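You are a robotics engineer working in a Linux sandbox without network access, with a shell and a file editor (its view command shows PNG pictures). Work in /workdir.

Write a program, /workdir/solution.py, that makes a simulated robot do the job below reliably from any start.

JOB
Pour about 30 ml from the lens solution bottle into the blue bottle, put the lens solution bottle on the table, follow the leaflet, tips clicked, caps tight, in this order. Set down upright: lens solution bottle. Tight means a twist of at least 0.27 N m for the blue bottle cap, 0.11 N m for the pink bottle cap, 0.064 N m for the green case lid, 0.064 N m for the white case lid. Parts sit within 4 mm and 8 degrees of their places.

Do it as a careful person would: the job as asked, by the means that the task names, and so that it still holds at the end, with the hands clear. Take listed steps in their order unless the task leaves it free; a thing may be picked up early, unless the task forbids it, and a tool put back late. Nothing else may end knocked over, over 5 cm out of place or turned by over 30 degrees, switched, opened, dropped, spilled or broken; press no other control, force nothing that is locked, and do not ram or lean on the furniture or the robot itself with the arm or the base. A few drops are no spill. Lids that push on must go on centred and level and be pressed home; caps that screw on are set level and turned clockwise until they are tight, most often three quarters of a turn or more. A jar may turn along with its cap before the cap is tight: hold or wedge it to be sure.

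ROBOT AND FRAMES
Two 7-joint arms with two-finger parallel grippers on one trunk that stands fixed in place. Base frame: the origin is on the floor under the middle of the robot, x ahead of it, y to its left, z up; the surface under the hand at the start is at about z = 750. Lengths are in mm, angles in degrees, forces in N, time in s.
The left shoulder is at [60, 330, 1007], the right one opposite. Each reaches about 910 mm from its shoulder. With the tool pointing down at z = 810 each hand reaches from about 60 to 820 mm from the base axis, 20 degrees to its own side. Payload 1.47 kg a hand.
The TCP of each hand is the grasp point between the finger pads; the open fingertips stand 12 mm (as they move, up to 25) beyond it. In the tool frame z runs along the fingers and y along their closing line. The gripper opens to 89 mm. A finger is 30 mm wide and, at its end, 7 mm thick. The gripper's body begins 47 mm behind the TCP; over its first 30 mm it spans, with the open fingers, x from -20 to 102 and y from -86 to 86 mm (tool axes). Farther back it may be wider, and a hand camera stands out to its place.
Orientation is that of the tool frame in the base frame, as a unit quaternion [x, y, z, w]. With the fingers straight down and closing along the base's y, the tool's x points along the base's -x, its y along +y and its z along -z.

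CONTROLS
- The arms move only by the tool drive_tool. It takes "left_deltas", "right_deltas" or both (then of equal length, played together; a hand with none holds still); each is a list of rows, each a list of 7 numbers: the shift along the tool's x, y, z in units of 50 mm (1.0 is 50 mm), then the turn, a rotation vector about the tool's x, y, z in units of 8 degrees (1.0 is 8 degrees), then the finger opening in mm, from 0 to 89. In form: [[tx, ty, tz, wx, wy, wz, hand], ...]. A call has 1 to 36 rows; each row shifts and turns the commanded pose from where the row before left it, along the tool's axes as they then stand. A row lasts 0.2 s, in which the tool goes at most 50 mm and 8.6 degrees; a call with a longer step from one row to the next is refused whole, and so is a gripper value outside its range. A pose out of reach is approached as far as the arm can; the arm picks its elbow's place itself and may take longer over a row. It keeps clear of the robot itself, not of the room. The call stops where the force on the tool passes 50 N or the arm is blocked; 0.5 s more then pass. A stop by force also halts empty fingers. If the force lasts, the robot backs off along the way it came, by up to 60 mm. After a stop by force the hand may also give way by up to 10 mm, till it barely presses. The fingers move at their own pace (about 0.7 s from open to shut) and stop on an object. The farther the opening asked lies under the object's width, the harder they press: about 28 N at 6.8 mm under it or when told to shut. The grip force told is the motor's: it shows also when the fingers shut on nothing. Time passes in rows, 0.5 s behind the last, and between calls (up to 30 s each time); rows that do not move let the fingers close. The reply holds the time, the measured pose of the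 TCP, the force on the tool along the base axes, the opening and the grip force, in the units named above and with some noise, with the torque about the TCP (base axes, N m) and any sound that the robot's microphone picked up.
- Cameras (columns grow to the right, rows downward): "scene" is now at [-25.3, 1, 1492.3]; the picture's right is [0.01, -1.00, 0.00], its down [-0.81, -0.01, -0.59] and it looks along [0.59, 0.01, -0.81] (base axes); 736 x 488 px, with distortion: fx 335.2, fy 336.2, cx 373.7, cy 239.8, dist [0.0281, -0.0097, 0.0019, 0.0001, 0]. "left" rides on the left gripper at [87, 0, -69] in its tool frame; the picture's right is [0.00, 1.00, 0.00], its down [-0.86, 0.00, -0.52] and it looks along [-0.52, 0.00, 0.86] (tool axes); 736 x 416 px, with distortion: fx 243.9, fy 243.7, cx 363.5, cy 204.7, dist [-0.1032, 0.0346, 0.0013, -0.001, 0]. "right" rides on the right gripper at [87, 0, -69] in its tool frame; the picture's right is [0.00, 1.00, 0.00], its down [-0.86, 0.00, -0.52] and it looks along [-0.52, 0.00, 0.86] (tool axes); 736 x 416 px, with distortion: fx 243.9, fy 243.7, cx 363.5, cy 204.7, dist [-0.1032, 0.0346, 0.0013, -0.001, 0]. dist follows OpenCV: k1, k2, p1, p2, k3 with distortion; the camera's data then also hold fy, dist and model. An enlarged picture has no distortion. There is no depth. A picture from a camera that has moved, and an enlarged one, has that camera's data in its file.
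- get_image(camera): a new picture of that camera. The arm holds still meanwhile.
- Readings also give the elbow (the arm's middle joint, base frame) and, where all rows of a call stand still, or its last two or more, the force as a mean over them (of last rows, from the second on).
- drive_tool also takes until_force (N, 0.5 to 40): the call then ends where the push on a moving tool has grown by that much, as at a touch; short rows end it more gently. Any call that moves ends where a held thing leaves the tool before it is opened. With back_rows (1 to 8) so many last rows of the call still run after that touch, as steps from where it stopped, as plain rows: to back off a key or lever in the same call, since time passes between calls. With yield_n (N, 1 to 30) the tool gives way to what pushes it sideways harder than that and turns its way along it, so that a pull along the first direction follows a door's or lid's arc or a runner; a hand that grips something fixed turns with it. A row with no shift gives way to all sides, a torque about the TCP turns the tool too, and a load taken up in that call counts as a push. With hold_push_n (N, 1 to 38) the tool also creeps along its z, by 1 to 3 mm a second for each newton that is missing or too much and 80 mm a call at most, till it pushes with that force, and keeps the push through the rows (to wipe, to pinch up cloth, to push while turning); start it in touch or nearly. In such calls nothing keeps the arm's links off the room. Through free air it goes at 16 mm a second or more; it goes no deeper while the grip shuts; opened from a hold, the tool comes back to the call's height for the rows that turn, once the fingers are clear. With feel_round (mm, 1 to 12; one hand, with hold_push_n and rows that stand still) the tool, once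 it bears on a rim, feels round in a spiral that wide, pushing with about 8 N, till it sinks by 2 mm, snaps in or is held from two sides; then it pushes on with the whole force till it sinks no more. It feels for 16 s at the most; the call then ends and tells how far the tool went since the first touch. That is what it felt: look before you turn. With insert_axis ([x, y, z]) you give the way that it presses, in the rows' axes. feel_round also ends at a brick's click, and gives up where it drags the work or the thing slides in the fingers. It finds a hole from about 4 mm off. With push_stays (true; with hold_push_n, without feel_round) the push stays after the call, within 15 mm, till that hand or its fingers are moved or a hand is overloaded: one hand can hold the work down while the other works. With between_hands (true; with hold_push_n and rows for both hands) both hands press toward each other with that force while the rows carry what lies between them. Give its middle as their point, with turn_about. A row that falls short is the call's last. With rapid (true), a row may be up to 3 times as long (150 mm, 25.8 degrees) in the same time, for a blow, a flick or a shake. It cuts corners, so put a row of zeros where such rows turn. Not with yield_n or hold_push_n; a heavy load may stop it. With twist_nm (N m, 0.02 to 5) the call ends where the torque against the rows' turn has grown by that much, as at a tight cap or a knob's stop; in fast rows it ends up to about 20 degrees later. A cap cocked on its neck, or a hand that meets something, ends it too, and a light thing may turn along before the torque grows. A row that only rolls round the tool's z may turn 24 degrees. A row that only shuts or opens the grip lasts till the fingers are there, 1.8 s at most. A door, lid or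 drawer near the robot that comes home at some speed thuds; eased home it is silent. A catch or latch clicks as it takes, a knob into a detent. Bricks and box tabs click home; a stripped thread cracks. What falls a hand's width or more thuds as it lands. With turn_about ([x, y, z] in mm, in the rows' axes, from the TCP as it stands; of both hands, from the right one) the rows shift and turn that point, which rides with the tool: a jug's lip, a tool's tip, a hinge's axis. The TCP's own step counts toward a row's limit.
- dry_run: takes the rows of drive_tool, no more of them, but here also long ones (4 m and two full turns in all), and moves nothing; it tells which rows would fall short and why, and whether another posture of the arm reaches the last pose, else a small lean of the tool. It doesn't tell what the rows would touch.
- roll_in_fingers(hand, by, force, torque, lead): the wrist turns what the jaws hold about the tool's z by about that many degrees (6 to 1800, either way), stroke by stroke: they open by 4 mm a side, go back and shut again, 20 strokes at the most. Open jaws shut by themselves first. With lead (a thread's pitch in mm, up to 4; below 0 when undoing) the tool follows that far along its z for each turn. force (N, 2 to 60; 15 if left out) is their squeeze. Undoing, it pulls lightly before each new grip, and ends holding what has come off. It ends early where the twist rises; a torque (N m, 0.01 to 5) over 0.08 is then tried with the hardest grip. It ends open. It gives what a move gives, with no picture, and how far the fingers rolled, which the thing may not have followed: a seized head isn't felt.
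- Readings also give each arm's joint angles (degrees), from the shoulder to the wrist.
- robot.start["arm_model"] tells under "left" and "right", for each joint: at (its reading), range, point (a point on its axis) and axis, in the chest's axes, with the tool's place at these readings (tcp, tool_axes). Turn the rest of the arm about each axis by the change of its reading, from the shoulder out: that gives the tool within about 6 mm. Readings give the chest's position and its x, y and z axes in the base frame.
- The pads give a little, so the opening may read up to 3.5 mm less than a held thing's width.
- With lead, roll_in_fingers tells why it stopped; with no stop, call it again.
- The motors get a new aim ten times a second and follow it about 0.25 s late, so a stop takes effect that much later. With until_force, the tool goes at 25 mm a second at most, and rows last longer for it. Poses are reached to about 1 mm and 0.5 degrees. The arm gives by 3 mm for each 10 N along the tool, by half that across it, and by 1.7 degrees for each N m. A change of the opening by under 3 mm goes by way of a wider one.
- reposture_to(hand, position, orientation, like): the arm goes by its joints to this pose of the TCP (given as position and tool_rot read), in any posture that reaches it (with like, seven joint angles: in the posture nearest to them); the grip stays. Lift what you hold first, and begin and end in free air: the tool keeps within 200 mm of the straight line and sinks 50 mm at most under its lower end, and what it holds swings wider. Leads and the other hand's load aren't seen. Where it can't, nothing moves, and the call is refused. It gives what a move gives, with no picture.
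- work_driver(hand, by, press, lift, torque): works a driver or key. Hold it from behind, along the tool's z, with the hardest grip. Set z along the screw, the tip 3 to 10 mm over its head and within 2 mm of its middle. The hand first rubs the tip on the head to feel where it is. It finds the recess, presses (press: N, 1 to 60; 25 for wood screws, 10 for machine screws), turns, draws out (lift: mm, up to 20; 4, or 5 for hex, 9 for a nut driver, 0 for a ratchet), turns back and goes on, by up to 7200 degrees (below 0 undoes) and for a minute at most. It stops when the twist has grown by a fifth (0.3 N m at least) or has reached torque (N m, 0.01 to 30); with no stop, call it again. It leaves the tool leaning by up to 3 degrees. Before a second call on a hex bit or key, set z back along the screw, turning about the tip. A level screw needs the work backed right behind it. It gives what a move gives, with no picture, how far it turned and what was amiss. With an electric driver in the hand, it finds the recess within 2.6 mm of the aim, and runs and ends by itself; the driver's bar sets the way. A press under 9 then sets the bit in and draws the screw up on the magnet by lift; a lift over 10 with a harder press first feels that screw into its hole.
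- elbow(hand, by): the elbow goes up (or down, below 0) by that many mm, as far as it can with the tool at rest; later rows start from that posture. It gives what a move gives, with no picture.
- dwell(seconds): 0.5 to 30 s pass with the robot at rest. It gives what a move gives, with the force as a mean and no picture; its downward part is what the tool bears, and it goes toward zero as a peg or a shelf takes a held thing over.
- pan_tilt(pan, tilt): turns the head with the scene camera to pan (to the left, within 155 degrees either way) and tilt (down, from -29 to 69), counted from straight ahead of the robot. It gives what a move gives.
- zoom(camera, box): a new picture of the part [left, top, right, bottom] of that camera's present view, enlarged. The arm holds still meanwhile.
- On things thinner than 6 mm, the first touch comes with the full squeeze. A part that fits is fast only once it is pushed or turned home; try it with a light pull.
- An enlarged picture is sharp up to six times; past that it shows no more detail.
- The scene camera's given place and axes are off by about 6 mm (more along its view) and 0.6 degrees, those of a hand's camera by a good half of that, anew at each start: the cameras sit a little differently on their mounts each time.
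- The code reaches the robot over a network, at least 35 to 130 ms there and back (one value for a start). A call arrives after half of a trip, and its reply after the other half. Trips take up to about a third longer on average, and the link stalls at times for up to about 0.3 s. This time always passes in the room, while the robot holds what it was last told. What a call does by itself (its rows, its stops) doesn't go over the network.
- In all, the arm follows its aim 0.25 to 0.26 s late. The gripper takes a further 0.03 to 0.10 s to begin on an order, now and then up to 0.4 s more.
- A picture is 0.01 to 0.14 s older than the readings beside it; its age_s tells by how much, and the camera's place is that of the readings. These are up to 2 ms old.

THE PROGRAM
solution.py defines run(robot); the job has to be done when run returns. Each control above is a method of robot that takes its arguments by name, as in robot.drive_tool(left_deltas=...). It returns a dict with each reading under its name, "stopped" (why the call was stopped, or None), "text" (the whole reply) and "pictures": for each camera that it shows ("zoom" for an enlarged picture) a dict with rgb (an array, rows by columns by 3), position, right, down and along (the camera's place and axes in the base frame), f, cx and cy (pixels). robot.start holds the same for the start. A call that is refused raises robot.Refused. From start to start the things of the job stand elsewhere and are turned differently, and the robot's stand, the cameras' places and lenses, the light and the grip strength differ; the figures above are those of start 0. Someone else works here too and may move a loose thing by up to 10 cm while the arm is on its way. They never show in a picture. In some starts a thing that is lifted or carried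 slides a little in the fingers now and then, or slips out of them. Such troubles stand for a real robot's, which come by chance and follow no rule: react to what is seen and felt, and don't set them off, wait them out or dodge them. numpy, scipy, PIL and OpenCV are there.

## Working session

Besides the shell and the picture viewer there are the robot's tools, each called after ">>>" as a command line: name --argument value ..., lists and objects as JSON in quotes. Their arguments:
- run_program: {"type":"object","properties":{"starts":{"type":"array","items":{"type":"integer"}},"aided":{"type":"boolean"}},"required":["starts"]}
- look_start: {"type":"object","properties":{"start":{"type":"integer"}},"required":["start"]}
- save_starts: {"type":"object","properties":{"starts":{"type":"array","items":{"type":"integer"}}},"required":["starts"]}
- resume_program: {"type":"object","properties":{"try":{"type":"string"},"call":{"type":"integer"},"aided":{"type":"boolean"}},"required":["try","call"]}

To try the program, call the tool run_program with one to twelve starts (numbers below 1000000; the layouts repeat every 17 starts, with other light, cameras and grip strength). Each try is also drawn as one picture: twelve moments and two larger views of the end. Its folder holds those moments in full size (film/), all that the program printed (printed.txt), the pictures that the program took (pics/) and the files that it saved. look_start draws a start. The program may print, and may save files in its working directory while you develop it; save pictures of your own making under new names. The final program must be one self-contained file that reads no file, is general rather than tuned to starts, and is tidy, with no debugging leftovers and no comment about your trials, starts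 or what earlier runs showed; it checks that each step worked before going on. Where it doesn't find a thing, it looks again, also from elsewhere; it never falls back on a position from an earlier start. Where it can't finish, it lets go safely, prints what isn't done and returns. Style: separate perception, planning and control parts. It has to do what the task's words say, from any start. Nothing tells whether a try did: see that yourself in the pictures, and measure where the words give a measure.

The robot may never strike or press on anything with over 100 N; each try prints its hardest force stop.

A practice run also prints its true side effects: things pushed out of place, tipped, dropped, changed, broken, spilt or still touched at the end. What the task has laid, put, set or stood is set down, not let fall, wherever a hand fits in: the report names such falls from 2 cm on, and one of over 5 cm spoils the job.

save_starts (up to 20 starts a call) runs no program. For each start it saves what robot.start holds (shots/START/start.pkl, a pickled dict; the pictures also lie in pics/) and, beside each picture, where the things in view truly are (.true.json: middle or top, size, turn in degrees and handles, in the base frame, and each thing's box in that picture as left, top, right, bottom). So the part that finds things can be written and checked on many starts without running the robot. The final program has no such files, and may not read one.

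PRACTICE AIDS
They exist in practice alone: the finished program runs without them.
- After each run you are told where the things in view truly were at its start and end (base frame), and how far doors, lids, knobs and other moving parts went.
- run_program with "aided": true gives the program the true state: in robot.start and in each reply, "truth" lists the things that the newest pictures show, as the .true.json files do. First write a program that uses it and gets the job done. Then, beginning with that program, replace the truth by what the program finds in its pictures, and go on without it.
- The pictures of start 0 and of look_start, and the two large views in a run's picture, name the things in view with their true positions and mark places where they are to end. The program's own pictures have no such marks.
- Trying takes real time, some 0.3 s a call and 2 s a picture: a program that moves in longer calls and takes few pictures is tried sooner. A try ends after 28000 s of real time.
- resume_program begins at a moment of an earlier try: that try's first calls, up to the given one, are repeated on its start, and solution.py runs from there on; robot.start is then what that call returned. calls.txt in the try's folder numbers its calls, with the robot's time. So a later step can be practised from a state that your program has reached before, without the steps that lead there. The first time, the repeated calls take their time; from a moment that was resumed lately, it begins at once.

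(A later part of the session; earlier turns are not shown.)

View /workdir/pics/t.png

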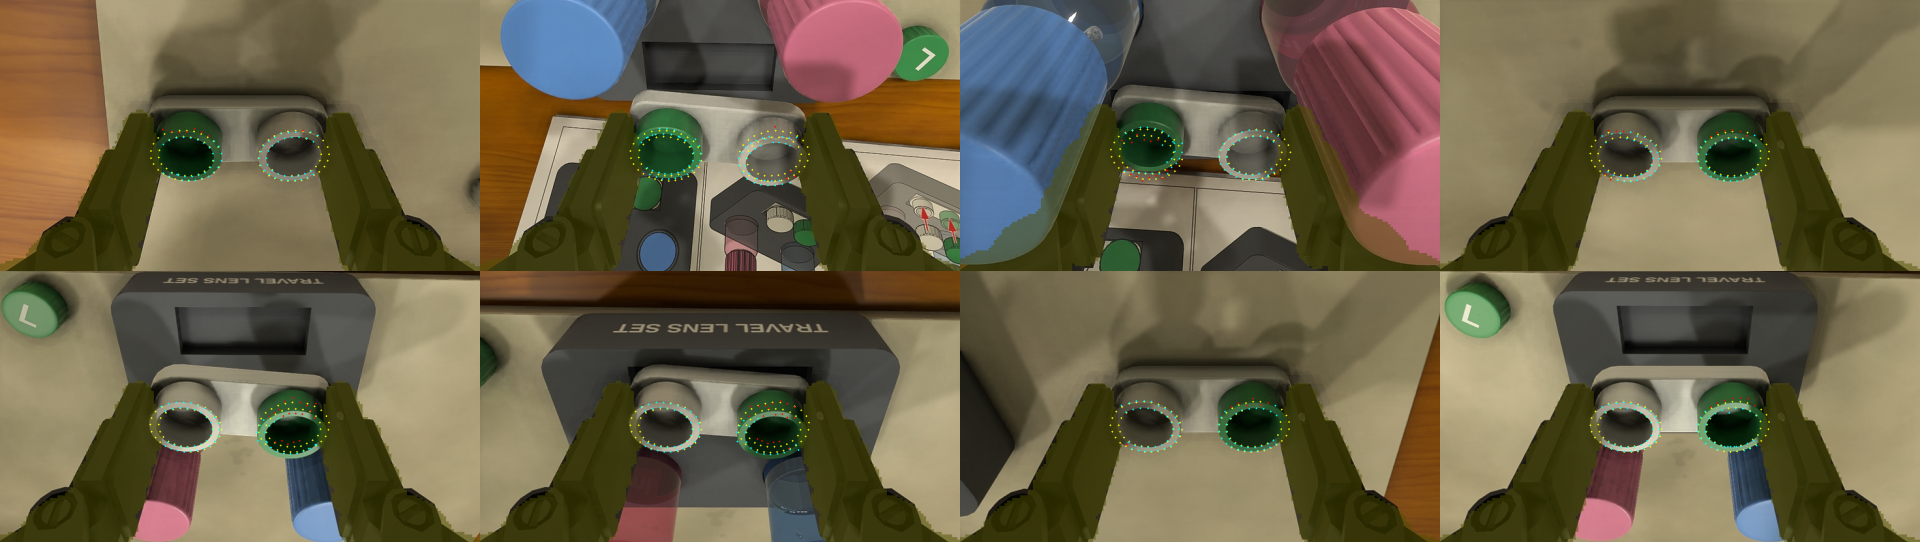

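```bash
cd /workdir && for s in 3 16; do sed -n '/STEP tighten the green/,$p' runs/035_start$s/log.txt | grep -v "MOVED.*\(tip\|bottle\|case\)\|touch False\|SETBACK" | cut -c1-140 | head -24; done; grep -h "see caddy" runs/035*/log.txt | awk '$1>1000' | cut -c12-125 | sed 's/at \[.*\] err//;s/lean 0.0//' | paste - - | head -24
```

```text
1432 c1078 STEP tighten the green lid
1432 c1079 screw green lid right h6..-12
1439 c1083  v166 see green lid m1.00 at [ 575.64 -170.67  796.72] err [-0.36  0.33 -0.28] lean 0/0 moved 0.3
1535 c1155   stroke 0.060 [-0.04  0.01  0.02 -0.02  0.03  0.02  0.01  0.06] left 0 F [-2.57  1.43  4.23] w 30.9
1554 c1178   stroke 0.103 [0.06 0.04 0.05 0.04 0.08 0.1  0.06 0.1 ] left 0 F [-1.59  0.59  7.08] w 30.9
1568 c1194   stroke 0.180 [0.08 0.1  0.06 0.1  0.11 0.13 0.1  0.18] left 8 F [-1.14  0.05  4.69] w 30.6
1574 c1199    MOVED travel caddy [ 549. -151.  772.] -> [ 553. -150.  772.] tilt 0
1574 c1199  v167 see green lid m0.99 at [ 578.54 -170.87  794.39] err [0.54 0.13 0.39] lean 0/0 moved 2.9
1588 c1209  v168 see caddy m0.42 at [ 551.53 -150.9   771.72] err [-1.47 -0.9  -0.28] lean 0/0 yaw 1.3 moved 2.9
1588 c1209 PRINT Could not tighten the green lid at attempt 1: the caddy is not where it was
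1650 c1250 survey caddy 4/0.00 white lid 0/0.79 lens bottle 1/0.51 blue bottle 2/1.00 pink bottle 5/1.00 blue tip 2/1.00 pink tip 5/1.00 blu
1650 c1251 screw green lid right h72..60
1662 c1255  v175 see green lid m0.95 at [ 578.45 -170.87  794.39] err [0.45 0.13 0.39] lean 0/0 moved 0.1
1674 c1268   stroke 0.153 [ 0.   -0.03  0.15] left 9 F [ 0.27 -0.36  4.72] w 30.8
1680 c1273  v176 see green lid m0.95 at [ 578.74 -170.65  794.37] err [-0.26 -0.65  0.37] lean 0/0 moved 0.4
1693 c1282  v177 see caddy m0.40 at [ 552.23 -149.09  771.72] err [-1.77  0.91 -0.28] lean 0/0 yaw -0.1 moved 3.8
1693 c1282 PRINT Could not tighten the green lid at attempt 2: the caddy is not where it was
1756 c1323 survey caddy 5/0.00 white lid 0/0.72 lens bottle 1/0.49 blue bottle 3/1.00 pink bottle 8/1.00 blue tip 3/1.00 pink tip 8/1.00 blu
1756 c1324 screw green lid right h69..57
1768 c1328  v184 see green lid m0.97 at [ 578.79 -170.53  794.37] err [-0.21 -0.53  0.37] lean 0/0 moved 0.1
1782 c1342   stroke 0.263 [ 0.   -0.02  0.14  0.26] left 6 F [-0.75 -0.38  5.84] w 30.7
1787 c1347    MOVED travel caddy [ 554. -150.  772.] -> [ 556. -148.  772.] tilt 0
1787 c1347  v185 see green lid m0.95 at [ 578.91 -170.17  794.32] err [-0.09 -0.17  0.32] lean 0/0 moved 0.4
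1800 c1356  v186 see caddy m0.43 at [ 553.44 -146.92  771.72] err [-2.56  1.08 -0.28] lean 0/0 yaw -1.1 moved 5.9
1167 c902 STEP tighten the green lid
1167 c904 screw green lid right h75..57
1176 c908  v117 see green lid m1.00 at [256.51 -26.84 796.96] err [-0.49  0.16 -0.04] lean 0/0 moved 0.2
1273 c977   stroke 0.070 [ 0.01  0.03  0.03  0.03  0.01 -0.02  0.    0.07] left 0 F [ 0.59 -1.65  5.21] w 31.0
1294 c1002   stroke 0.107 [0.07 0.09 0.06 0.1  0.1  0.11 0.11 0.11] left 0 F [-0.51 -0.79  7.43] w 30.6
1303 c1012   stroke 0.183 [0.06 0.1  0.1  0.11 0.11 0.11 0.13 0.18] left 13 F [ 0.35 -2.22  7.14] w 30.6
1309 c1017  v118 see green lid m1.00 at [257.19 -25.07 794.52] err [ 0.19 -0.07  0.52] lean 0/0 moved 1.9
1322 c1026  v119 see caddy m0.53 at [279.64 -44.32 771.96] err [-4.36  0.68 -0.04] lean 0/0 yaw 0.3 moved 5.5
1322 c1026 PRINT Could not tighten the green lid at attempt 1: the caddy is not where it was
1386 c1067 survey caddy 1/0.00 white lid 1/0.75 lens bottle 1/0.40 blue bottle 0/1.00 pink bottle 3/1.00 blue tip 0/1.00 pink tip ?/1.00 blu
1386 c1069 screw green lid left h6..-6
1398 c1073  v126 see green lid m0.91 at [256.64 -25.59 794.52] err [-0.36 -0.59  0.52] lean 0/0 moved 0.8
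1411 c1085   stroke 0.257 [ 0.   -0.03  0.26] left 9 F [0.2  0.36 6.36] w 30.8
1416 c1090  v127 see green lid m0.91 at [257.18 -27.68 794.49] err [-0.82 -0.68  0.49] lean 0/0 moved 2.2
1431 c1100  v128 see caddy m0.48 at [279.8  -45.83 771.96] err [-3.2   1.17 -0.04] lean 0/0 yaw 1.5 moved 5.3
1431 c1100 PRINT Could not tighten the green lid at attempt 2: the caddy is not where it was
1494 c1140 survey caddy 3/0.00 white lid 1/0.77 lens bottle 1/0.40 blue bottle 2/1.00 pink bottle 5/1.00 blue tip 2/1.00 pink tip ?/1.00 blu
1494 c1142 screw green lid left h-105..-117
1508 c1146  v135 see green lid m0.94 at [257.16 -26.6  794.49] err [-0.84  0.4   0.49] lean 0/0 moved 1.1
1522 c1160   stroke 0.220 [ 0.   -0.01  0.22] left 8 F [-1.36  3.1   7.87] w 30.9
1528 c1165  v136 see green lid m0.00 at [257.16 -26.6  794.46] err [-0.84  0.4   0.46] lean 0/0 moved 0.0
1528 c1165 PRINT Could not tighten the green lid at attempt 3: the green lid is not where it was
1593 c1206 survey caddy 2/0.27 white lid 0/0.80 lens bottle 0/0.35 blue bottle 2/1.00 pink bottle 3/1.00 blue tip 2/1.00 pink tip ?/1.00 blu
1593 c1208 screw green lid right h72..60
v117 see caddy m0.97  [0.22 0.19 0.  ]  yaw -0.6 moved 0.7	 v128 see caddy m0.69  [-0.31 -1.2   0.  ]  yaw 0.1 moved 1.5
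 v139 see caddy m0.76  [-0.44 -0.51  0.  ]  yaw -0.2 moved 1.3	v105 see caddy m1.00  [ 0.29 -0.67 -0.29]  yaw 0.0 moved 0.8
v131 see caddy m0.99  [-0.26  0.1  -0.29]  yaw -0.1 moved 0.6	 v148 see caddy m0.69  [ 0.75 -0.77 -0.29]  yaw 0.0 moved 1.1
 v157 see caddy m0.71  [ 0.22  0.13 -0.29]  yaw -0.6 moved 4.1	v106 see caddy m0.94  [-0.02  0.12  0.02]  yaw 0.5 moved 0.8
v118 see caddy m0.96  [ 0.83 -0.28  0.02]  yaw 0.9 moved 1.4	 v127 see caddy m0.87  [0.05 0.44 0.02]  yaw -0.5 moved 0.4
v111 see caddy m0.70  [0.73 0.31 0.  ]  yaw -0.7 moved 1.4	v122 see caddy m0.77  [ 0.4  -0.35  0.  ]  yaw -0.3 moved 1.8
 v141 see caddy m0.88  [-0.21  0.32  0.  ]  yaw 0.1 moved 0.5	v108 see caddy m0.91  [ 0.06 -0.2  -0.04]  yaw -0.9 moved 1.9
 v119 see caddy m0.53  [-4.36  0.68 -0.04]  yaw 0.3 moved 5.5	 v128 see caddy m0.48  [-3.2   1.17 -0.04]  yaw 1.5 moved 5.3
v106 see caddy m0.86  [ 0.75  0.19 -0.66]  yaw 0.4 moved 1.1	v123 see caddy m0.56  [-1.16  0.05 -0.66]  yaw -0.1 moved 0.9
 v143 see caddy m0.85  [ 0.4   0.08 -0.66]  yaw 0.0 moved 1.6	 v131 see caddy m1.00  [ 0.46 -0.19 -0.46]  yaw 0.2 moved 0.4
 v142 see caddy m0.72  [-0.3   0.31 -0.46]  yaw 0.6 moved 2.7	 v152 see caddy m1.00  [ 0.42  0.16 -0.46]  yaw -0.0 moved 1.1
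v126 see caddy m1.00  [-0.33 -0.53  0.  ]  yaw -0.9 moved 1.1	v138 see caddy m0.82  [-0.08 -0.95  0.  ]  yaw -0.2 moved 1.6
 v147 see caddy m0.77  [ 0.31 -1.01  0.  ]  yaw 0.5 moved 0.4	v114 see caddy m0.98  [ 0.31 -0.32  0.  ]  yaw -0.4 moved 0.8
v126 see caddy m0.94  [-0.11  0.42  0.  ]  yaw 0.0 moved 1.7	 v135 see caddy m0.99  [-0.01  0.42  0.  ]  yaw -0.7 moved 0.1
v131 see caddy m0.93  [ 0.45  0.49 -0.28]  yaw 0.0 moved 0.3	 v157 see caddy m0.89  [-0.35  0.65 -0.28]  yaw 0.1 moved 0.2
 v168 see caddy m0.42  [-1.47 -0.9  -0.28]  yaw 1.3 moved 2.9	 v177 see caddy m0.40  [-1.77  0.91 -0.28]  yaw -0.1 moved 3.8
 v186 see caddy m0.43  [-2.56  1.08 -0.28]  yaw -1.1 moved 5.9	 v195 see caddy m0.34  [-0.99 -0.96 -0.28]  yaw 3.8 moved 9.0
 v204 see caddy m0.16  [ 0.83 -4.99 -0.28]  yaw 9.6 moved 11.2	 v213 see caddy m0.13  [-21.    -2.58  -0.28]  yaw 40.1 moved 8.1
v112 see caddy m0.95  [ 0.34 -0.16  0.  ]  yaw 0.0 moved 2.4	 v123 see caddy m1.00  [0.21 0.86 0.  ]  yaw 0.1 moved 0.9
 v132 see caddy m1.00  [1.22 0.25 0.  ]  yaw -0.2 moved 1.2	
```

```bash
cd /workdir; ls; wc -l src/*.py
```

```text
dev
pics
runs
shots
show_truth.py
solution.py
src
start0
   147 src/a_geometry.py
   182 src/a_parts.py
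   275 src/b_fit.py
    27 src/b_level.py
   299 src/b_survey.py
   218 src/c_reach.py
   285 src/c_steps.py
   209 src/d_arm.py
   232 src/e_handling.py
    97 src/f_pouring.py
   150 src/g_assembly.py
    78 src/h_job.py
  2199 total
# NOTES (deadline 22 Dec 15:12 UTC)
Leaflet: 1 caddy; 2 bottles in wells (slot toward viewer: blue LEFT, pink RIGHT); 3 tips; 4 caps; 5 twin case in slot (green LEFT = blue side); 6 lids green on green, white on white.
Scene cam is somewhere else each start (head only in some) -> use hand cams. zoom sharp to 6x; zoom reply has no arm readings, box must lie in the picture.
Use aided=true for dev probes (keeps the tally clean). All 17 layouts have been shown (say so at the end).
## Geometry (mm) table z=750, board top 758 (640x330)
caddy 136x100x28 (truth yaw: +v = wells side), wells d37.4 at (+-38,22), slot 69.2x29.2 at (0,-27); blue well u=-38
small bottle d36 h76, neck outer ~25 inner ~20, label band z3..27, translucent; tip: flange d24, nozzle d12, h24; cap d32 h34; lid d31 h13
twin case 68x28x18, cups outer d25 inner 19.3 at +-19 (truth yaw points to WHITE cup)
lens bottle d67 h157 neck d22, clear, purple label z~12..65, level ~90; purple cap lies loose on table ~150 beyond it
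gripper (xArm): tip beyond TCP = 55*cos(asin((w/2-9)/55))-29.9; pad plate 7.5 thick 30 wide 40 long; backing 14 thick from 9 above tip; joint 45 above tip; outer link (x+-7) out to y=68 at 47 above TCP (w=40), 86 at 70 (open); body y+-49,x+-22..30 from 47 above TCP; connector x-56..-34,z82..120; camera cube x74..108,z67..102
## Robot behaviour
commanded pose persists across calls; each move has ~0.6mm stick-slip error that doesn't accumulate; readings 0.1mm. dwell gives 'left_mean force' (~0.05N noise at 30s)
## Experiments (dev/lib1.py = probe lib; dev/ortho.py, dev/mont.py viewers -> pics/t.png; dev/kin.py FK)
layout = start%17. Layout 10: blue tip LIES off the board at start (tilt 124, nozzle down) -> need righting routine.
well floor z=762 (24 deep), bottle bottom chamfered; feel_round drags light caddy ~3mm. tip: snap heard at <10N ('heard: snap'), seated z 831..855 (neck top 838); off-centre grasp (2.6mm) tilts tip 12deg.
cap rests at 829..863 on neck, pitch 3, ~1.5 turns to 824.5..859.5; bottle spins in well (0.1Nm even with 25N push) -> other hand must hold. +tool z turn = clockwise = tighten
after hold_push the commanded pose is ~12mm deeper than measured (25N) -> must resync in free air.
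POUR (run 012): left hand side grasp, camera ON TOP: Rg=Rz(az)@Ry(-(90-20))@DOWN@Rz(180), 72 above table; tip about closing axis; right cam watches at el 25. weight 2.95N, onset ~79deg, ~12ml/deg; slow flow dribbles back ~10mm along the neck. Level visible in blue bottle.
dry_run reply text: 'every row is in reach' | 'left hand would fall short: ...'. drive: '<hand> hand out of reach' in text.
```

```bash
cd /workdir; cat src/a_geometry.py src/a_parts.py
```

```text
"""Fill the blue travel bottle and put the travel lens set together.

Lengths are in mm and angles in degrees, in the robot's base frame.
The file has four parts: geometry, perception, planning and control.
"""
import copy
import functools
import itertools
import math
from dataclasses import dataclass, field, replace
from typing import Callable

import cv2
import numpy as np
from scipy import ndimage
from scipy.spatial import distance
from scipy.spatial.transform import Rotation

# =============================================================================
# Geometry: frames, the hand and the parts
# =============================================================================

UP = np.array([0.0, 0.0, 1.0])
TOOL_DOWN = np.diag([1.0, -1.0, -1.0])
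SHOULDER = {"left": np.array([60.0, 330.0, 1007.0]), "right": np.array([60.0, -330.0, 1007.0])}
SIDE = {"left": 1.0, "right": -1.0}
CAMERA_PLACE = np.array([87.0, 0.0, -69.0])
CAMERA_SIGHT = np.array([-0.517, 0.0, 0.856])
CAMERA_TILT = 31.0
OPEN = 89.0


def vec(*values):
    return np.array(values, float)


def unit(v):
    return v / np.maximum(np.linalg.norm(v, axis=-1, keepdims=True), 1e-9)


def rot_z(angle):
    c, s = math.cos(math.radians(angle)), math.sin(math.radians(angle))
    return np.array([[c, -s, 0.0], [s, c, 0.0], [0.0, 0.0, 1.0]])


def rot_y(angle):
    c, s = math.cos(math.radians(angle)), math.sin(math.radians(angle))
    return np.array([[c, 0.0, s], [0.0, 1.0, 0.0], [-s, 0.0, c]])


def rot_about(rotation_vector):
    return Rotation.from_rotvec(rotation_vector, degrees=True).as_matrix()


def turn_between(first, second):
    """Rotation vector, in the axes of the first frame, that takes it to the second."""
    return Rotation.from_matrix(first.T @ second).as_rotvec(degrees=True)


def bearing(angle):
    return rot_z(angle)[:, 0]


def azimuth(v):
    return math.degrees(math.atan2(v[1], v[0]))


def wrap(angle, about=0.0):
    return (angle - about + 180.0) % 360.0 - 180.0 + about


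def at_height(point, z):
    return vec(point[0], point[1], z)


def flat_distance(a, b):
    return math.hypot(a[0] - b[0], a[1] - b[1])


@dataclass(frozen=True)
class Pose:
    """A pose of the TCP with the fingers' closing line level.

    heading: azimuth of the side of the hand that carries the camera.
    tilt: how far the fingers swing from straight down toward that side.
    """
    p: np.ndarray
    heading: float
    tilt: float = 0.0

    @property
    def R(self):
        return rot_z(self.heading) @ rot_y(-self.tilt) @ TOOL_DOWN

    def shifted(self, shift):
        return replace(self, p=self.p + shift)

    def raised(self, rise):
        return self.shifted(rise * UP)

    def at_height(self, z):
        return replace(self, p=at_height(self.p, z))

    def backed(self, length):
        return self.shifted(-length * self.R[:, 2])

    def turned(self, angle):
        return replace(self, heading=self.heading + angle)

    def toward(self, other, share):
        return Pose(self.p + share * (other.p - self.p),
                    self.heading + share * (other.heading - self.heading),
                    self.tilt + share * (other.tilt - self.tilt))


def pose_with(tool_point, place, heading, tilt=0.0):
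    """The pose that puts a point given in the tool frame at a place."""
    return Pose(place - Pose(place, heading, tilt).R @ tool_point, heading, tilt)


def pose_looking_at(place, length, heading, tilt=CAMERA_TILT):
    """The pose that has a place in the middle of the hand's picture; by default seen from straight above."""
    return pose_with(CAMERA_PLACE + length * CAMERA_SIGHT, place, heading, tilt)


def finger_reach(width):
    """How far the fingertips stand beyond the TCP at this opening."""
    return math.sqrt(55.0 ** 2 - (width / 2 - 9.0) ** 2) - 29.9


@functools.lru_cache(maxsize=None)
def hand_spheres(width):
    """Centres in the tool frame and radii of spheres that fill the hand and wrist."""
    tip, half = finger_reach(width), width / 2
    joint = vec(0, half + 13, tip - 45)
    knee = joint + vec(0, 32 - 0.107 * width, -18 - 0.19 * width)
    one_side = [(x, half + 3.75, tip - back, 3.75) for x in (-11.25, -4, 4, 11.25) for back in (3.75, 11, 19, 27, 36)]
    one_side += [(x, half + 9, tip - back, 5) for x in (-3, 3) for back in (14, 22, 30, 38)]
    one_side += [(*(joint + share * (knee - joint)), 9) for share in (0, 0.33, 0.67, 1)]
    one_side += [(*(knee + share * (vec(0, 42, -85) - knee)), 9) for share in (0.33, 0.67)]
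    one_side += [(x, y, -55, 8) for x in (-14, 14) for y in (8, 25, 41)]
    one_side += [(x, 36, z, 14) for x in (-10, 10) for z in (-70, -90)]
    one_side += [(0, 12, -70, 23), (0, 20, -100, 29), (0, 14, -130, 35)]
    middle = [(0, 0, -165, 42), (0, 0, -200, 48), (0, 0, -245, 55),
              (-45, 0, -92, 16), (-45, 0, -110, 16), (91, 0, -84, 19), (70, 0, -100, 8), (50, 0, -115, 8)]
    spheres = np.array(one_side + [(x, -y, z, r) for x, y, z, r in one_side] + middle, float)
    return spheres[:, :3], spheres[:, 3]


def circle(radius, z, x=0.0, y=0.0, count=48):
    angles = np.linspace(0, 2 * np.pi, count, endpoint=False)
    return np.column_stack([x + radius * np.cos(angles), y + radius * np.sin(angles), np.full(count, z)])


def rounded_box(length, width, corner, z, y=0.0):
    outline = circle(corner, z) @ rot_z(3.75).T
    return outline + np.sign(outline) * (length / 2 - corner, width / 2 - corner, 0) + (0, y, 0)


def turned(*profile, x=0.0):
    """A convex solid of revolution, given as (radius, height) pairs."""
    return np.vstack([circle(radius, z, x) for radius, z in profile])


@dataclass(frozen=True, eq=False)
class Shape:
    """A part in its own frame: origin in the middle of its foot, z along its axis.

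    solids: the corners of convex pieces that make up its silhouette.
    marks: closed lines on top, each with the paint inside it (None: the part's own).
    columns: upright cylinders (x, y, radius, top) that cover it.
    rests: other ways in which it can lie, each as (tilt, height of its middle).
    """
    solids: tuple
    height: float
    radius: float
    columns: tuple
    marks: tuple = ()
    rests: tuple = ()
    round: bool = True

    def surface(self):
        """Points spread over the sides."""
        rings = [solid.reshape(-1, 48, 3)[:, ::3] for solid in self.solids]
        return np.vstack([np.linspace(low, high, 2 + int((high[0, 2] - low[0, 2]) / 14)).reshape(-1, 3)
                          for stack in rings for low, high in zip(stack, stack[1:])])


WELLS = {"blue": vec(-38, 22, 4), "pink": vec(38, 22, 4)}
SLOT = vec(0, -27, 21)
CUPS = {"green": vec(-19, 0, 0), "white": vec(19, 0, 0)}
BOARD_THICKNESS = 8.0
LEAFLET_LEAN = 25.0
LEAFLET_HEIGHT = 265.0

BOARD = Shape((rounded_box(330, 640, 12, 0),), 0.0, 360.0, (), round=False)
LEAFLET_FOOT = Shape((), 0.0, 210.0, (), round=False)
CADDY = Shape(
    solids=(np.vstack([rounded_box(136, 100, 14, z) for z in (0, 28)]),), height=28.0, radius=68.0,
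    columns=tuple((x, y, 27, 28) for x in (-44, -15, 15, 44) for y in (-26, 0, 26)), round=False)
CUP_RIMS = {colour: Shape((), 18.0, 12.5, (), marks=((circle(12.5, 18), colour), (circle(9.65, 18), f"{colour} cup")))
            for colour in CUPS}
CASE = Shape(
    solids=(np.vstack([rounded_box(68, 28, 8, z) for z in (0, 6)]),
            *(turned((12.5, 6), (12.5, 18), x=cup[0]) for cup in CUPS.values())),
    height=18.0, radius=34.0, round=False,
    columns=((-19, 0, 12.5, 18), (19, 0, 12.5, 18), (-20, 0, 16.5, 6), (0, 0, 15, 6), (20, 0, 16.5, 6)),
    marks=tuple((loop + CUPS[colour], paint) for colour, cup in CUP_RIMS.items() for loop, paint in cup.marks))
BOTTLE = Shape(
    solids=(turned((16, 0), (18, 2.6), (18, 52), (15.8, 58), (12, 62)), turned((12, 62), (12, 76))),
    height=76.0, radius=18.0, columns=((0, 0, 18, 60), (0, 0, 13.5, 76)), rests=((90, 18),))
TIP = Shape(
    solids=(turned((7.5, 0), (9.9, 2.7), (9.9, 7.4)), turned((12, 7.4), (12, 9.3)),
            turned((5.9, 9.3), (5.9, 17), (3.8, 21), (2, 23.6), (0.8, 24))),
    height=24.0, radius=12.0, columns=((0, 0, 12, 10), (0, 0, 6, 24)), rests=((124, 8.5), (70, 12.5)))
CAP = Shape((turned((16.6, 0), (16.6, 32.3), (15.3, 34)),), 34.0, 16.0, ((0, 0, 16.6, 34),), rests=((90, 16.5), (180, 17)))
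LID = Shape((turned((15.5, 0), (15.5, 12), (14.6, 13)),), 13.0, 15.5, ((0, 0, 15.5, 13),),
            marks=((circle(15.4, 12.4), None),), rests=((90, 15.5), (180, 6.5)))
LENS_BOTTLE = Shape(
    solids=(turned((31, 0), (33.5, 3), (33.5, 113), (30, 122), (22, 129), (11, 132)), turned((11, 132), (11, 157))),
    height=157.0, radius=33.5, columns=((0, 0, 34, 128), (0, 0, 14, 157)))


@dataclass(frozen=True)
class Seat:
    """Where a part's foot belongs on another part, how deep it goes in, and the push that takes it there."""
    base: str
    place: np.ndarray
    depth: float
    push: float


SEATS = {"case": Seat("caddy", SLOT, 7.0, 6.0)}
for colour, well in WELLS.items():
    SEATS[f"{colour} bottle"] = Seat("caddy", well, 24.0, 7.0)
    SEATS[f"{colour} tip"] = Seat(f"{colour} bottle", 69.0 * UP, 7.0, 16.0)
    SEATS[f"{colour} cap"] = Seat(f"{colour} tip", -2.0 * UP, 26.0, 3.0)
for colour, cup in CUPS.items():
    SEATS[f"{colour} lid"] = Seat("case", cup + 11.5 * UP, 6.5, 3.0)


def caddy_with(seated):
    """The caddy's shape with the marks that it shows: hollows, or the tops of the parts that fill them."""
    marks = [(circle(18, 60, *well[:2]), colour) if f"{colour} bottle" in seated else (circle(18.7, 28, *well[:2]), "hollow")
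             for colour, well in WELLS.items()]
    if "case" in seated:
        marks += [(circle(14, 41, cup[0], SLOT[1]), colour) for colour, cup in CUPS.items()]
    else:
        marks += [(rounded_box(69.2, 29.2, 0.3, 28, SLOT[1]), "hollow")]
    return replace(CADDY, marks=tuple(marks))


PARTS = {
    "caddy": (caddy_with(()), "dark"), "case": (CASE, "green"), "lens bottle": (LENS_BOTTLE, "clear"),
    "blue cap": (CAP, "blue"), "pink cap": (CAP, "pink"),
    "blue tip": (TIP, "blue"), "pink tip": (TIP, "pink"),
    "green lid": (LID, "green"), "white lid": (LID, "white"),
    "blue bottle": (BOTTLE, "blue"), "pink bottle": (BOTTLE, "pink"),
}


@dataclass(frozen=True, eq=False)
class Thing:
    """A part at a pose.

    match: how much of its outline a picture bore out.
    sunk: the height up to which its seat hides it.
    pattern: the print on its top, where that serves to follow it.
    """
    name: str
    shape: Shape
    paint: str
    p: np.ndarray
    R: np.ndarray = field(default_factory=lambda: np.eye(3))
    match: float = 0.0
    sunk: float = 0.0
    pattern: np.ndarray = None

    @staticmethod
    def named(name, p, R=np.eye(3)):
        return Thing(name, *PARTS[name], np.array(p, float), R)

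    @property
    def yaw(self):
        return azimuth(self.R[:, 0])

    @property
    def lean(self):
        return math.degrees(math.acos(np.clip(self.R[2, 2], -1, 1)))

    @property
    def fallen(self):
        return self.lean > 20

    @property
    def lowest(self):
        return self.at(self.shape.surface)[:, 2].min()

    @property
    def middle(self):
        return self.at(self.shape.height / 2 * UP)

    @property
    def top(self):
        return self.at(self.shape.height * UP)

    @property
    def columns(self):
        """Upright cylinders (x, y, radius, top) that cover it where it is."""
        if self.lean < 8:
            return [(*self.at(vec(x, y, top / 2))[:2], radius, self.p[2] + top) for x, y, radius, top in self.shape.columns]
        top, radius = self.at(self.shape.surface)[:, 2].max(), self.shape.radius
        return [(*self.at(share * self.shape.height * UP)[:2], radius, top) for share in (0.15, 0.5, 0.85)]

    def at(self, local):
        return self.p + local @ self.R.T

    def moved(self, shift, turn=(0, 0, 0)):
        """Shifted, and turned about its middle by a rotation vector."""
        spin = rot_about(turn)
        return replace(self, p=self.middle + shift + spin @ (self.p - self.middle), R=spin @ self.R)

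    def carried(self, p, R):
        """From a frame's own coordinates into those in which that frame has this pose."""
        return replace(self, p=p + R @ self.p, R=R @ self.R)

    def seen_from(self, p, R):
        return replace(self, p=R.T @ (self.p - p), R=R.T @ self.R)
```

```bash
cd /workdir; cat src/b_fit.py
```

```text
# =============================================================================
# Perception: pictures, and models fitted to their edges
# =============================================================================

# Weights of red, green and blue (the board being 1, 1, 1) that make a paint's step about 1.
PAINTS = {
    "blue": vec(-1.0, -1.0, 2.0), "pink": vec(1.8, -3.0, 1.2), "green": vec(-1.5, 2.5, -1.0),
    "white": vec(-2.0, 0, 4.0), "clear": vec(-0.5, 0, 4.5), "pale": vec(0, 0, 1.5),
    "dark": vec(-0.8, -0.8, -0.6), "hollow": vec(-2.0, -2.0, -2.0),
    "white cup": vec(-1.0, -1.0, -1.0), "green cup": vec(0, -4.0, 0),
}


@dataclass
class Camera:
    """What is known of a hand's camera: its colour cast and how it sits off its given place."""
    board_colour: np.ndarray = field(default_factory=lambda: np.ones(3))
    shift: np.ndarray = field(default_factory=lambda: np.zeros(3))
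    twist: np.ndarray = field(default_factory=lambda: np.zeros(3))


class View:
    """A picture with its camera. Pixels that show the robot or a given thing count as unknown."""

    def __init__(self, picture, camera, spheres=None):
        self.rgb, self.camera = picture["rgb"], camera
        self.given_eye = np.array(picture["position"], float)
        self.given_axes = np.array([picture[key] for key in ("right", "down", "along")], float)
        self.focal = vec(picture["f"], picture.get("fy", picture["f"]))
        self.centre = vec(picture["cx"], picture["cy"])
        self.distortion = np.array(picture.get("dist", np.zeros(5)), float)
        self.hidden = np.zeros(self.rgb.shape[:2], np.uint8)
        self.channels = {}
        if spheres is not None:
            self.hide_spheres(*spheres)

    @property
    def eye(self):
        return self.given_eye + self.camera.shift @ self.given_axes

    @property
    def axes(self):
        return rot_about(self.camera.twist).T @ self.given_axes

    def project(self, points):
        local = (points - self.eye) @ self.axes.T
        x, y = np.moveaxis(local[..., :2] / np.maximum(local[..., 2:], 1e-3), -1, 0)
        if self.distortion.any():
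            k1, k2, p1, p2, k3 = self.distortion
            r2 = np.minimum(x * x + y * y, 9.0)
            gain = 1 + r2 * (k1 + r2 * (k2 + r2 * k3))
            x, y = (x * gain + 2 * p1 * x * y + p2 * (r2 + 2 * x * x),
                    y * gain + 2 * p2 * x * y + p1 * (r2 + 2 * y * y))
        return np.clip(np.stack([x, y], -1) * self.focal + self.centre, -9999, 9999).astype(np.float32)

    def pixel_size(self, point):
        return float(self.axes[2] @ (point - self.eye)) / self.focal[0]

    def hide_spheres(self, centres, radii):
        height, width = self.hidden.shape
        pixels = np.mgrid[1.5:height:4, 1.5:width:4][::-1].transpose(1, 2, 0)
        matrix = np.array([[self.focal[0], 0, self.centre[0]], [0, self.focal[1], self.centre[1]], [0, 0, 1]])
        flat = cv2.undistortPoints(pixels.reshape(-1, 1, 2), matrix, self.distortion)[:, 0]
        rays = unit(np.column_stack([flat, np.ones(len(flat))])) @ self.axes
        offsets = centres - self.eye
        distances = np.linalg.norm(offsets, axis=1)
        outside = distances > radii + 12
        margin = 1.5 if self.camera.shift.any() else 6.0
        limits = np.sqrt(distances[outside] ** 2 - (radii[outside] + margin) ** 2)
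        covered = (rays @ offsets[outside].T > limits).any(axis=1).reshape(pixels.shape[:2])
        self.hidden |= cv2.resize(covered.astype(np.uint8), (width, height), interpolation=cv2.INTER_NEAREST)

    def without(self, things, margin=2.0):
        other = copy.copy(self)
        other.hidden, other.channels = self.hidden.copy(), {}
        for thing in things:
            size = self.pixel_size(thing.middle)
            if size * self.focal[0] > thing.shape.height:
                for solid in thing.shape.solids:
                    hull = cv2.convexHull(self.project(thing.at(solid))).astype(np.int32)
                    cv2.fillConvexPoly(other.hidden, hull, 1)
                    cv2.polylines(other.hidden, [hull], True, 1, max(1, int(2 * margin / size)))
        return other

    def sample(self, points, paint=None):
        """The colours, or one paint's strength, seen at points (a 2D array of them); NaN where unknown."""
        if paint not in self.channels:
            image = cv2.GaussianBlur(self.rgb.astype(np.float32), (0, 0), 0.7) / self.camera.board_colour
            if paint in ("blue", "pink", "green"):
                image /= 0.15 + image.mean(axis=2, keepdims=True)
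            image = (image @ PAINTS[paint] if paint in PAINTS else image).astype(np.float32)
            image[self.hidden > 0] = np.nan
            self.channels[paint] = image
        return cv2.remap(self.channels[paint], self.project(points), None, cv2.INTER_LINEAR,
                         borderMode=cv2.BORDER_CONSTANT, borderValue=(np.nan,) * 3)

    def alignment(self, points, normals):
        """How well the picture's lines, of whatever colour, run square to the normals at points: from -1 to 1."""
        if "lines" not in self.channels:
            image = np.log(self.rgb.astype(np.float32) + 20)
            dx, dy = (ndimage.gaussian_filter(image, (0.8, 0.8, 0), order) for order in ((0, 1, 0), (1, 0, 0)))
            xx, yy, xy = (ndimage.gaussian_filter(np.sum(a * b, axis=2), 1.2) for a, b in ((dx, dx), (dy, dy), (dx, dy)))
            self.channels["lines"] = np.dstack([xx - yy, 2 * xy]) / (xx + yy + 3e-4)[..., None]
        pixels = self.project(points)
        x, y = np.moveaxis(unit(self.project(points + 0.3 * np.cross(normals, unit(points - self.eye))) - pixels), -1, 0)
        lines = cv2.remap(self.channels["lines"], pixels, None, cv2.INTER_LINEAR)
        return lines[..., 0] * (y * y - x * x) - lines[..., 1] * 2 * x * y


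def points_along(loop, eye, spacing):
    """Evenly spaced points on a convex loop, with outward normals square to the line of sight."""
    sides = np.roll(loop, -1, axis=0) - loop
    lengths = np.linalg.norm(np.cross(sides, unit(loop - eye)), axis=1) + 1e-9
    ends = np.cumsum(lengths)
    count = max(8, round(ends[-1] / spacing))
    stations = (np.arange(count) + 0.5) * ends[-1] / count
    index = np.searchsorted(ends, stations)
    points = loop[index] + sides[index] * (1 - (ends[index] - stations) / lengths[index])[:, None]
    normals = unit(np.cross(sides[index], points - eye))
    return points, normals * np.sign(np.sum(normals * (points - loop.mean(axis=0)), axis=1))[:, None]


def silhouette(solids, eye, spacing):
    """Points and normals on the outline of a union of convex solids."""
    along = unit(np.vstack(solids).mean(axis=0) - eye)
    across = np.linalg.svd(along[None])[2][1:]

    def flat(points):
        return ((points - eye) @ across.T / ((points - eye) @ along)[:, None] * 1000).astype(np.float32)

    loops = [solid[cv2.convexHull(flat(solid), returnPoints=False)[:, 0]] for solid in solids]
    found = []
    for loop in loops:
        points, normals = points_along(loop, eye, spacing)
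        keep = np.ones(len(points), bool)
        for other in loops:
            if other is not loop:
                hull = flat(other)
                keep &= [cv2.pointPolygonTest(hull, (float(u), float(v)), False) < 0 for u, v in flat(points + normals)]
        found.append((points[keep], normals[keep]))
    return np.vstack([points for points, _ in found]), np.vstack([normals for _, normals in found])


def edges_of(thing, view, density=1.0):
    """The edges that a thing would show: (points, outward normals, paint inside)."""
    shape, eye = thing.shape, view.eye
    spacing = shape.radius / 14 / density
    if shape is LEAFLET_FOOT:
        points = thing.at(np.linspace((0, -205, 0), (0, 205, 0), 42))
        return [(points, np.tile(-thing.R[:, 0], (len(points), 1)), thing.paint)]
    edges = []
    if shape.solids and shape is not CASE and (thing.paint != "white" or thing.lean > 45):
        points, normals = silhouette([thing.at(solid) for solid in shape.solids], eye, spacing)
        keep = (points - thing.p) @ thing.R[:, 2] > (shape.height if thing.name == "caddy" else thing.sunk) - 1
        edges.append((points[keep], normals[keep], thing.paint))
    if thing.lean <= 45:
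        for loop, paint in shape.marks:
            if paint or thing.paint == "white":
                edges.append((*points_along(thing.at(loop), eye, min(spacing, 2.5 / density)), paint or "white"))
    return [edge for edge in edges if len(edge[0])]


def square_grid(reach, step):
    line = np.arange(-math.floor(reach / step), math.floor(reach / step) + 1) * step
    grid = np.array([(x, y, 0.0) for x in line for y in line])
    return grid[np.linalg.norm(grid, axis=1) <= reach]


def search(guesses, views, reach, step):
    """The guess and the level shift at which the edges stand out most."""
    shifts = square_grid(reach, step)
    best, best_score = guesses[0], -np.inf
    for guess in guesses:
        total, seen, count = np.zeros(len(shifts)), np.zeros(len(shifts)), 0
        for view in views:
            gap = max(0.8 * step, 1.2 * view.pixel_size(guess.middle))
            for points, normals, paint in edges_of(guess, view, 0.5):
                placed = points + shifts[:, None]
                steps = view.sample(placed - gap * normals, paint) - view.sample(placed + gap * normals, paint)
                total += np.nansum(np.clip(steps, -0.2, 0.6), axis=1)
                seen += np.isfinite(steps).sum(axis=1)
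                count += len(points)
        scores = total / (seen + 0.25 * count + 1)
        if scores.max() > best_score:
            best, best_score = guess.moved(shifts[scores.argmax()]), scores.max()
    return replace(best, match=best_score / 0.48)


def measure_edges(thing, view, reach):
    """Points and normals of the edges in view, how far out each really lies, and how clear it is."""
    pixel = view.pixel_size(thing.middle)
    step = max(0.5 * pixel, 0.1)
    half = max(2, round(max(0.35, 1.3 * pixel) / step))
    span = math.ceil(max(reach, 2 * pixel) / step) + half + 1
    offsets = np.arange(-span, span + 1) * step
    found = [(np.zeros((0, 3)), np.zeros((0, 3)), np.zeros(0), np.zeros(0))]
    for points, normals, paint in edges_of(thing, view):
        profiles = view.sample(points[:, None] + offsets[:, None] * normals[:, None], paint)
        known = np.isfinite(profiles).all(axis=1)
        kernel = np.concatenate([np.ones(half), [0], -np.ones(half)]) / half
        steps = ndimage.correlate1d(profiles[known], kernel, axis=1, mode="nearest")
        nearness = np.exp(-0.5 * (offsets / offsets[-1]) ** 2) * (np.abs(offsets) < offsets[-half - 1])
        peak = np.clip((steps * nearness).argmax(axis=1), 1, len(offsets) - 2)
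        before, at, after = (steps[np.arange(len(peak)), peak + k] for k in (-1, 0, 1))
        fine = np.clip(0.5 * (after - before) / np.maximum(2 * at - before - after, 1e-6), -1, 1)
        found.append((points[known], normals[known], offsets[peak] + fine * step, np.clip(at / 0.3, 0, 1)))
    return [np.concatenate(column) for column in zip(*found)]


def robust_solve(jacobian, misses, weights, scale, spreads, so_far):
    """Least squares that ignores outliers and keeps each unknown within about its spread."""
    change = np.zeros(jacobian.shape[1])
    prior = np.diag((0.5 / np.asarray(spreads, float)) ** 2)
    for _ in range(4):
        weighted = jacobian.T * weights ** 2 / (1 + ((misses - jacobian @ change) / scale) ** 2) ** 2
        change = np.linalg.solve(weighted @ jacobian + prior, weighted @ misses - prior @ so_far)
    return change


def motion_jacobian(points, normals, pivot):
    """How edges move out with a shift (mm) and a turn about a pivot (degrees)."""
    return np.hstack([normals, np.radians(np.cross(points - pivot, normals))])


def freedoms(shifts=(), turns=(), shift_spread=20.0, turn_spread=20.0):
    """Allowed motions, each a row of shift and turn that is scaled to its likely size."""
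    rows = [[*(shift_spread * np.asarray(axis)), 0, 0, 0] for axis in shifts]
    return np.array(rows + [[0, 0, 0, *(turn_spread * np.asarray(axis))] for axis in turns], float)


def refine(thing, views, motions=None, reach=2.5):
    """Fits a thing's pose to the edges near its outline; by default it stays on its support."""
    if motions is None:
        motions = freedoms(np.eye(3)[:2], [] if thing.shape.round and thing.lean < 5 else [UP])
    so_far, match = np.zeros(len(motions)), 0.0
    for share in (1.0, 1.0, 0.6, 0.4, 0.4):
        columns = zip(*(measure_edges(thing, view, share * reach) for view in views))
        points, normals, misses, weights = (np.concatenate(column) for column in columns)
        if len(points) < 10:
            return replace(thing, match=0.0)
        close = max(0.6, 0.7 * np.mean([view.pixel_size(thing.middle) for view in views]))
        match = np.mean(weights * (np.abs(misses) < close))
        jacobian = motion_jacobian(points, normals, thing.middle) @ motions.T
        change = robust_solve(jacobian, misses, weights, max(close, 0.6 * share * reach), np.ones(len(motions)), so_far)
        so_far += change
        thing = thing.moved(*(change @ motions).reshape(2, 3))
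    return replace(thing, match=match)


def calibrate(camera, views, caddy):
    """Finds how a camera sits on its hand from views of the caddy; returns the caddy."""
    own = np.eye(6)[[0, 1, 2, 5]]
    spreads = [30, 30, 3, 30, 3, 3, 3, 0.4, 0.4, 0.4]
    found = [refine(search([caddy.moved(0, (0, 0, turn)) for turn in (-3, 0, 3)], [view], 12, 1.5), [view])
             for view in views]
    so_far = np.concatenate([np.zeros(4), camera.shift, camera.twist])
    for turn in range(6):
        rows, all_misses, all_weights = [], [], []
        for view, alone in zip(views, found):
            points, normals, misses, weights = measure_edges(caddy if turn else alone, view, 1.2)
            if not turn:
                modelled = caddy.at((points - alone.p) @ alone.R)
                misses = misses + np.sum((points - modelled) * normals, axis=1)
            by_camera = motion_jacobian(points, normals, view.eye).reshape(-1, 2, 3) @ view.given_axes.T
            rows.append(np.hstack([motion_jacobian(points, normals, caddy.middle) @ own.T, -by_camera.reshape(-1, 6)]))
            all_misses.append(misses)
            all_weights.append(weights)
        change = robust_solve(np.vstack(rows), np.concatenate(all_misses), np.concatenate(all_weights),
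                              0.5 if turn else 20.0, spreads, so_far)
        so_far += change
        caddy = caddy.moved(change[:3], change[3] * UP)
        camera.shift, camera.twist = so_far[4:7].copy(), so_far[7:].copy()
    return refine(caddy, views)
```

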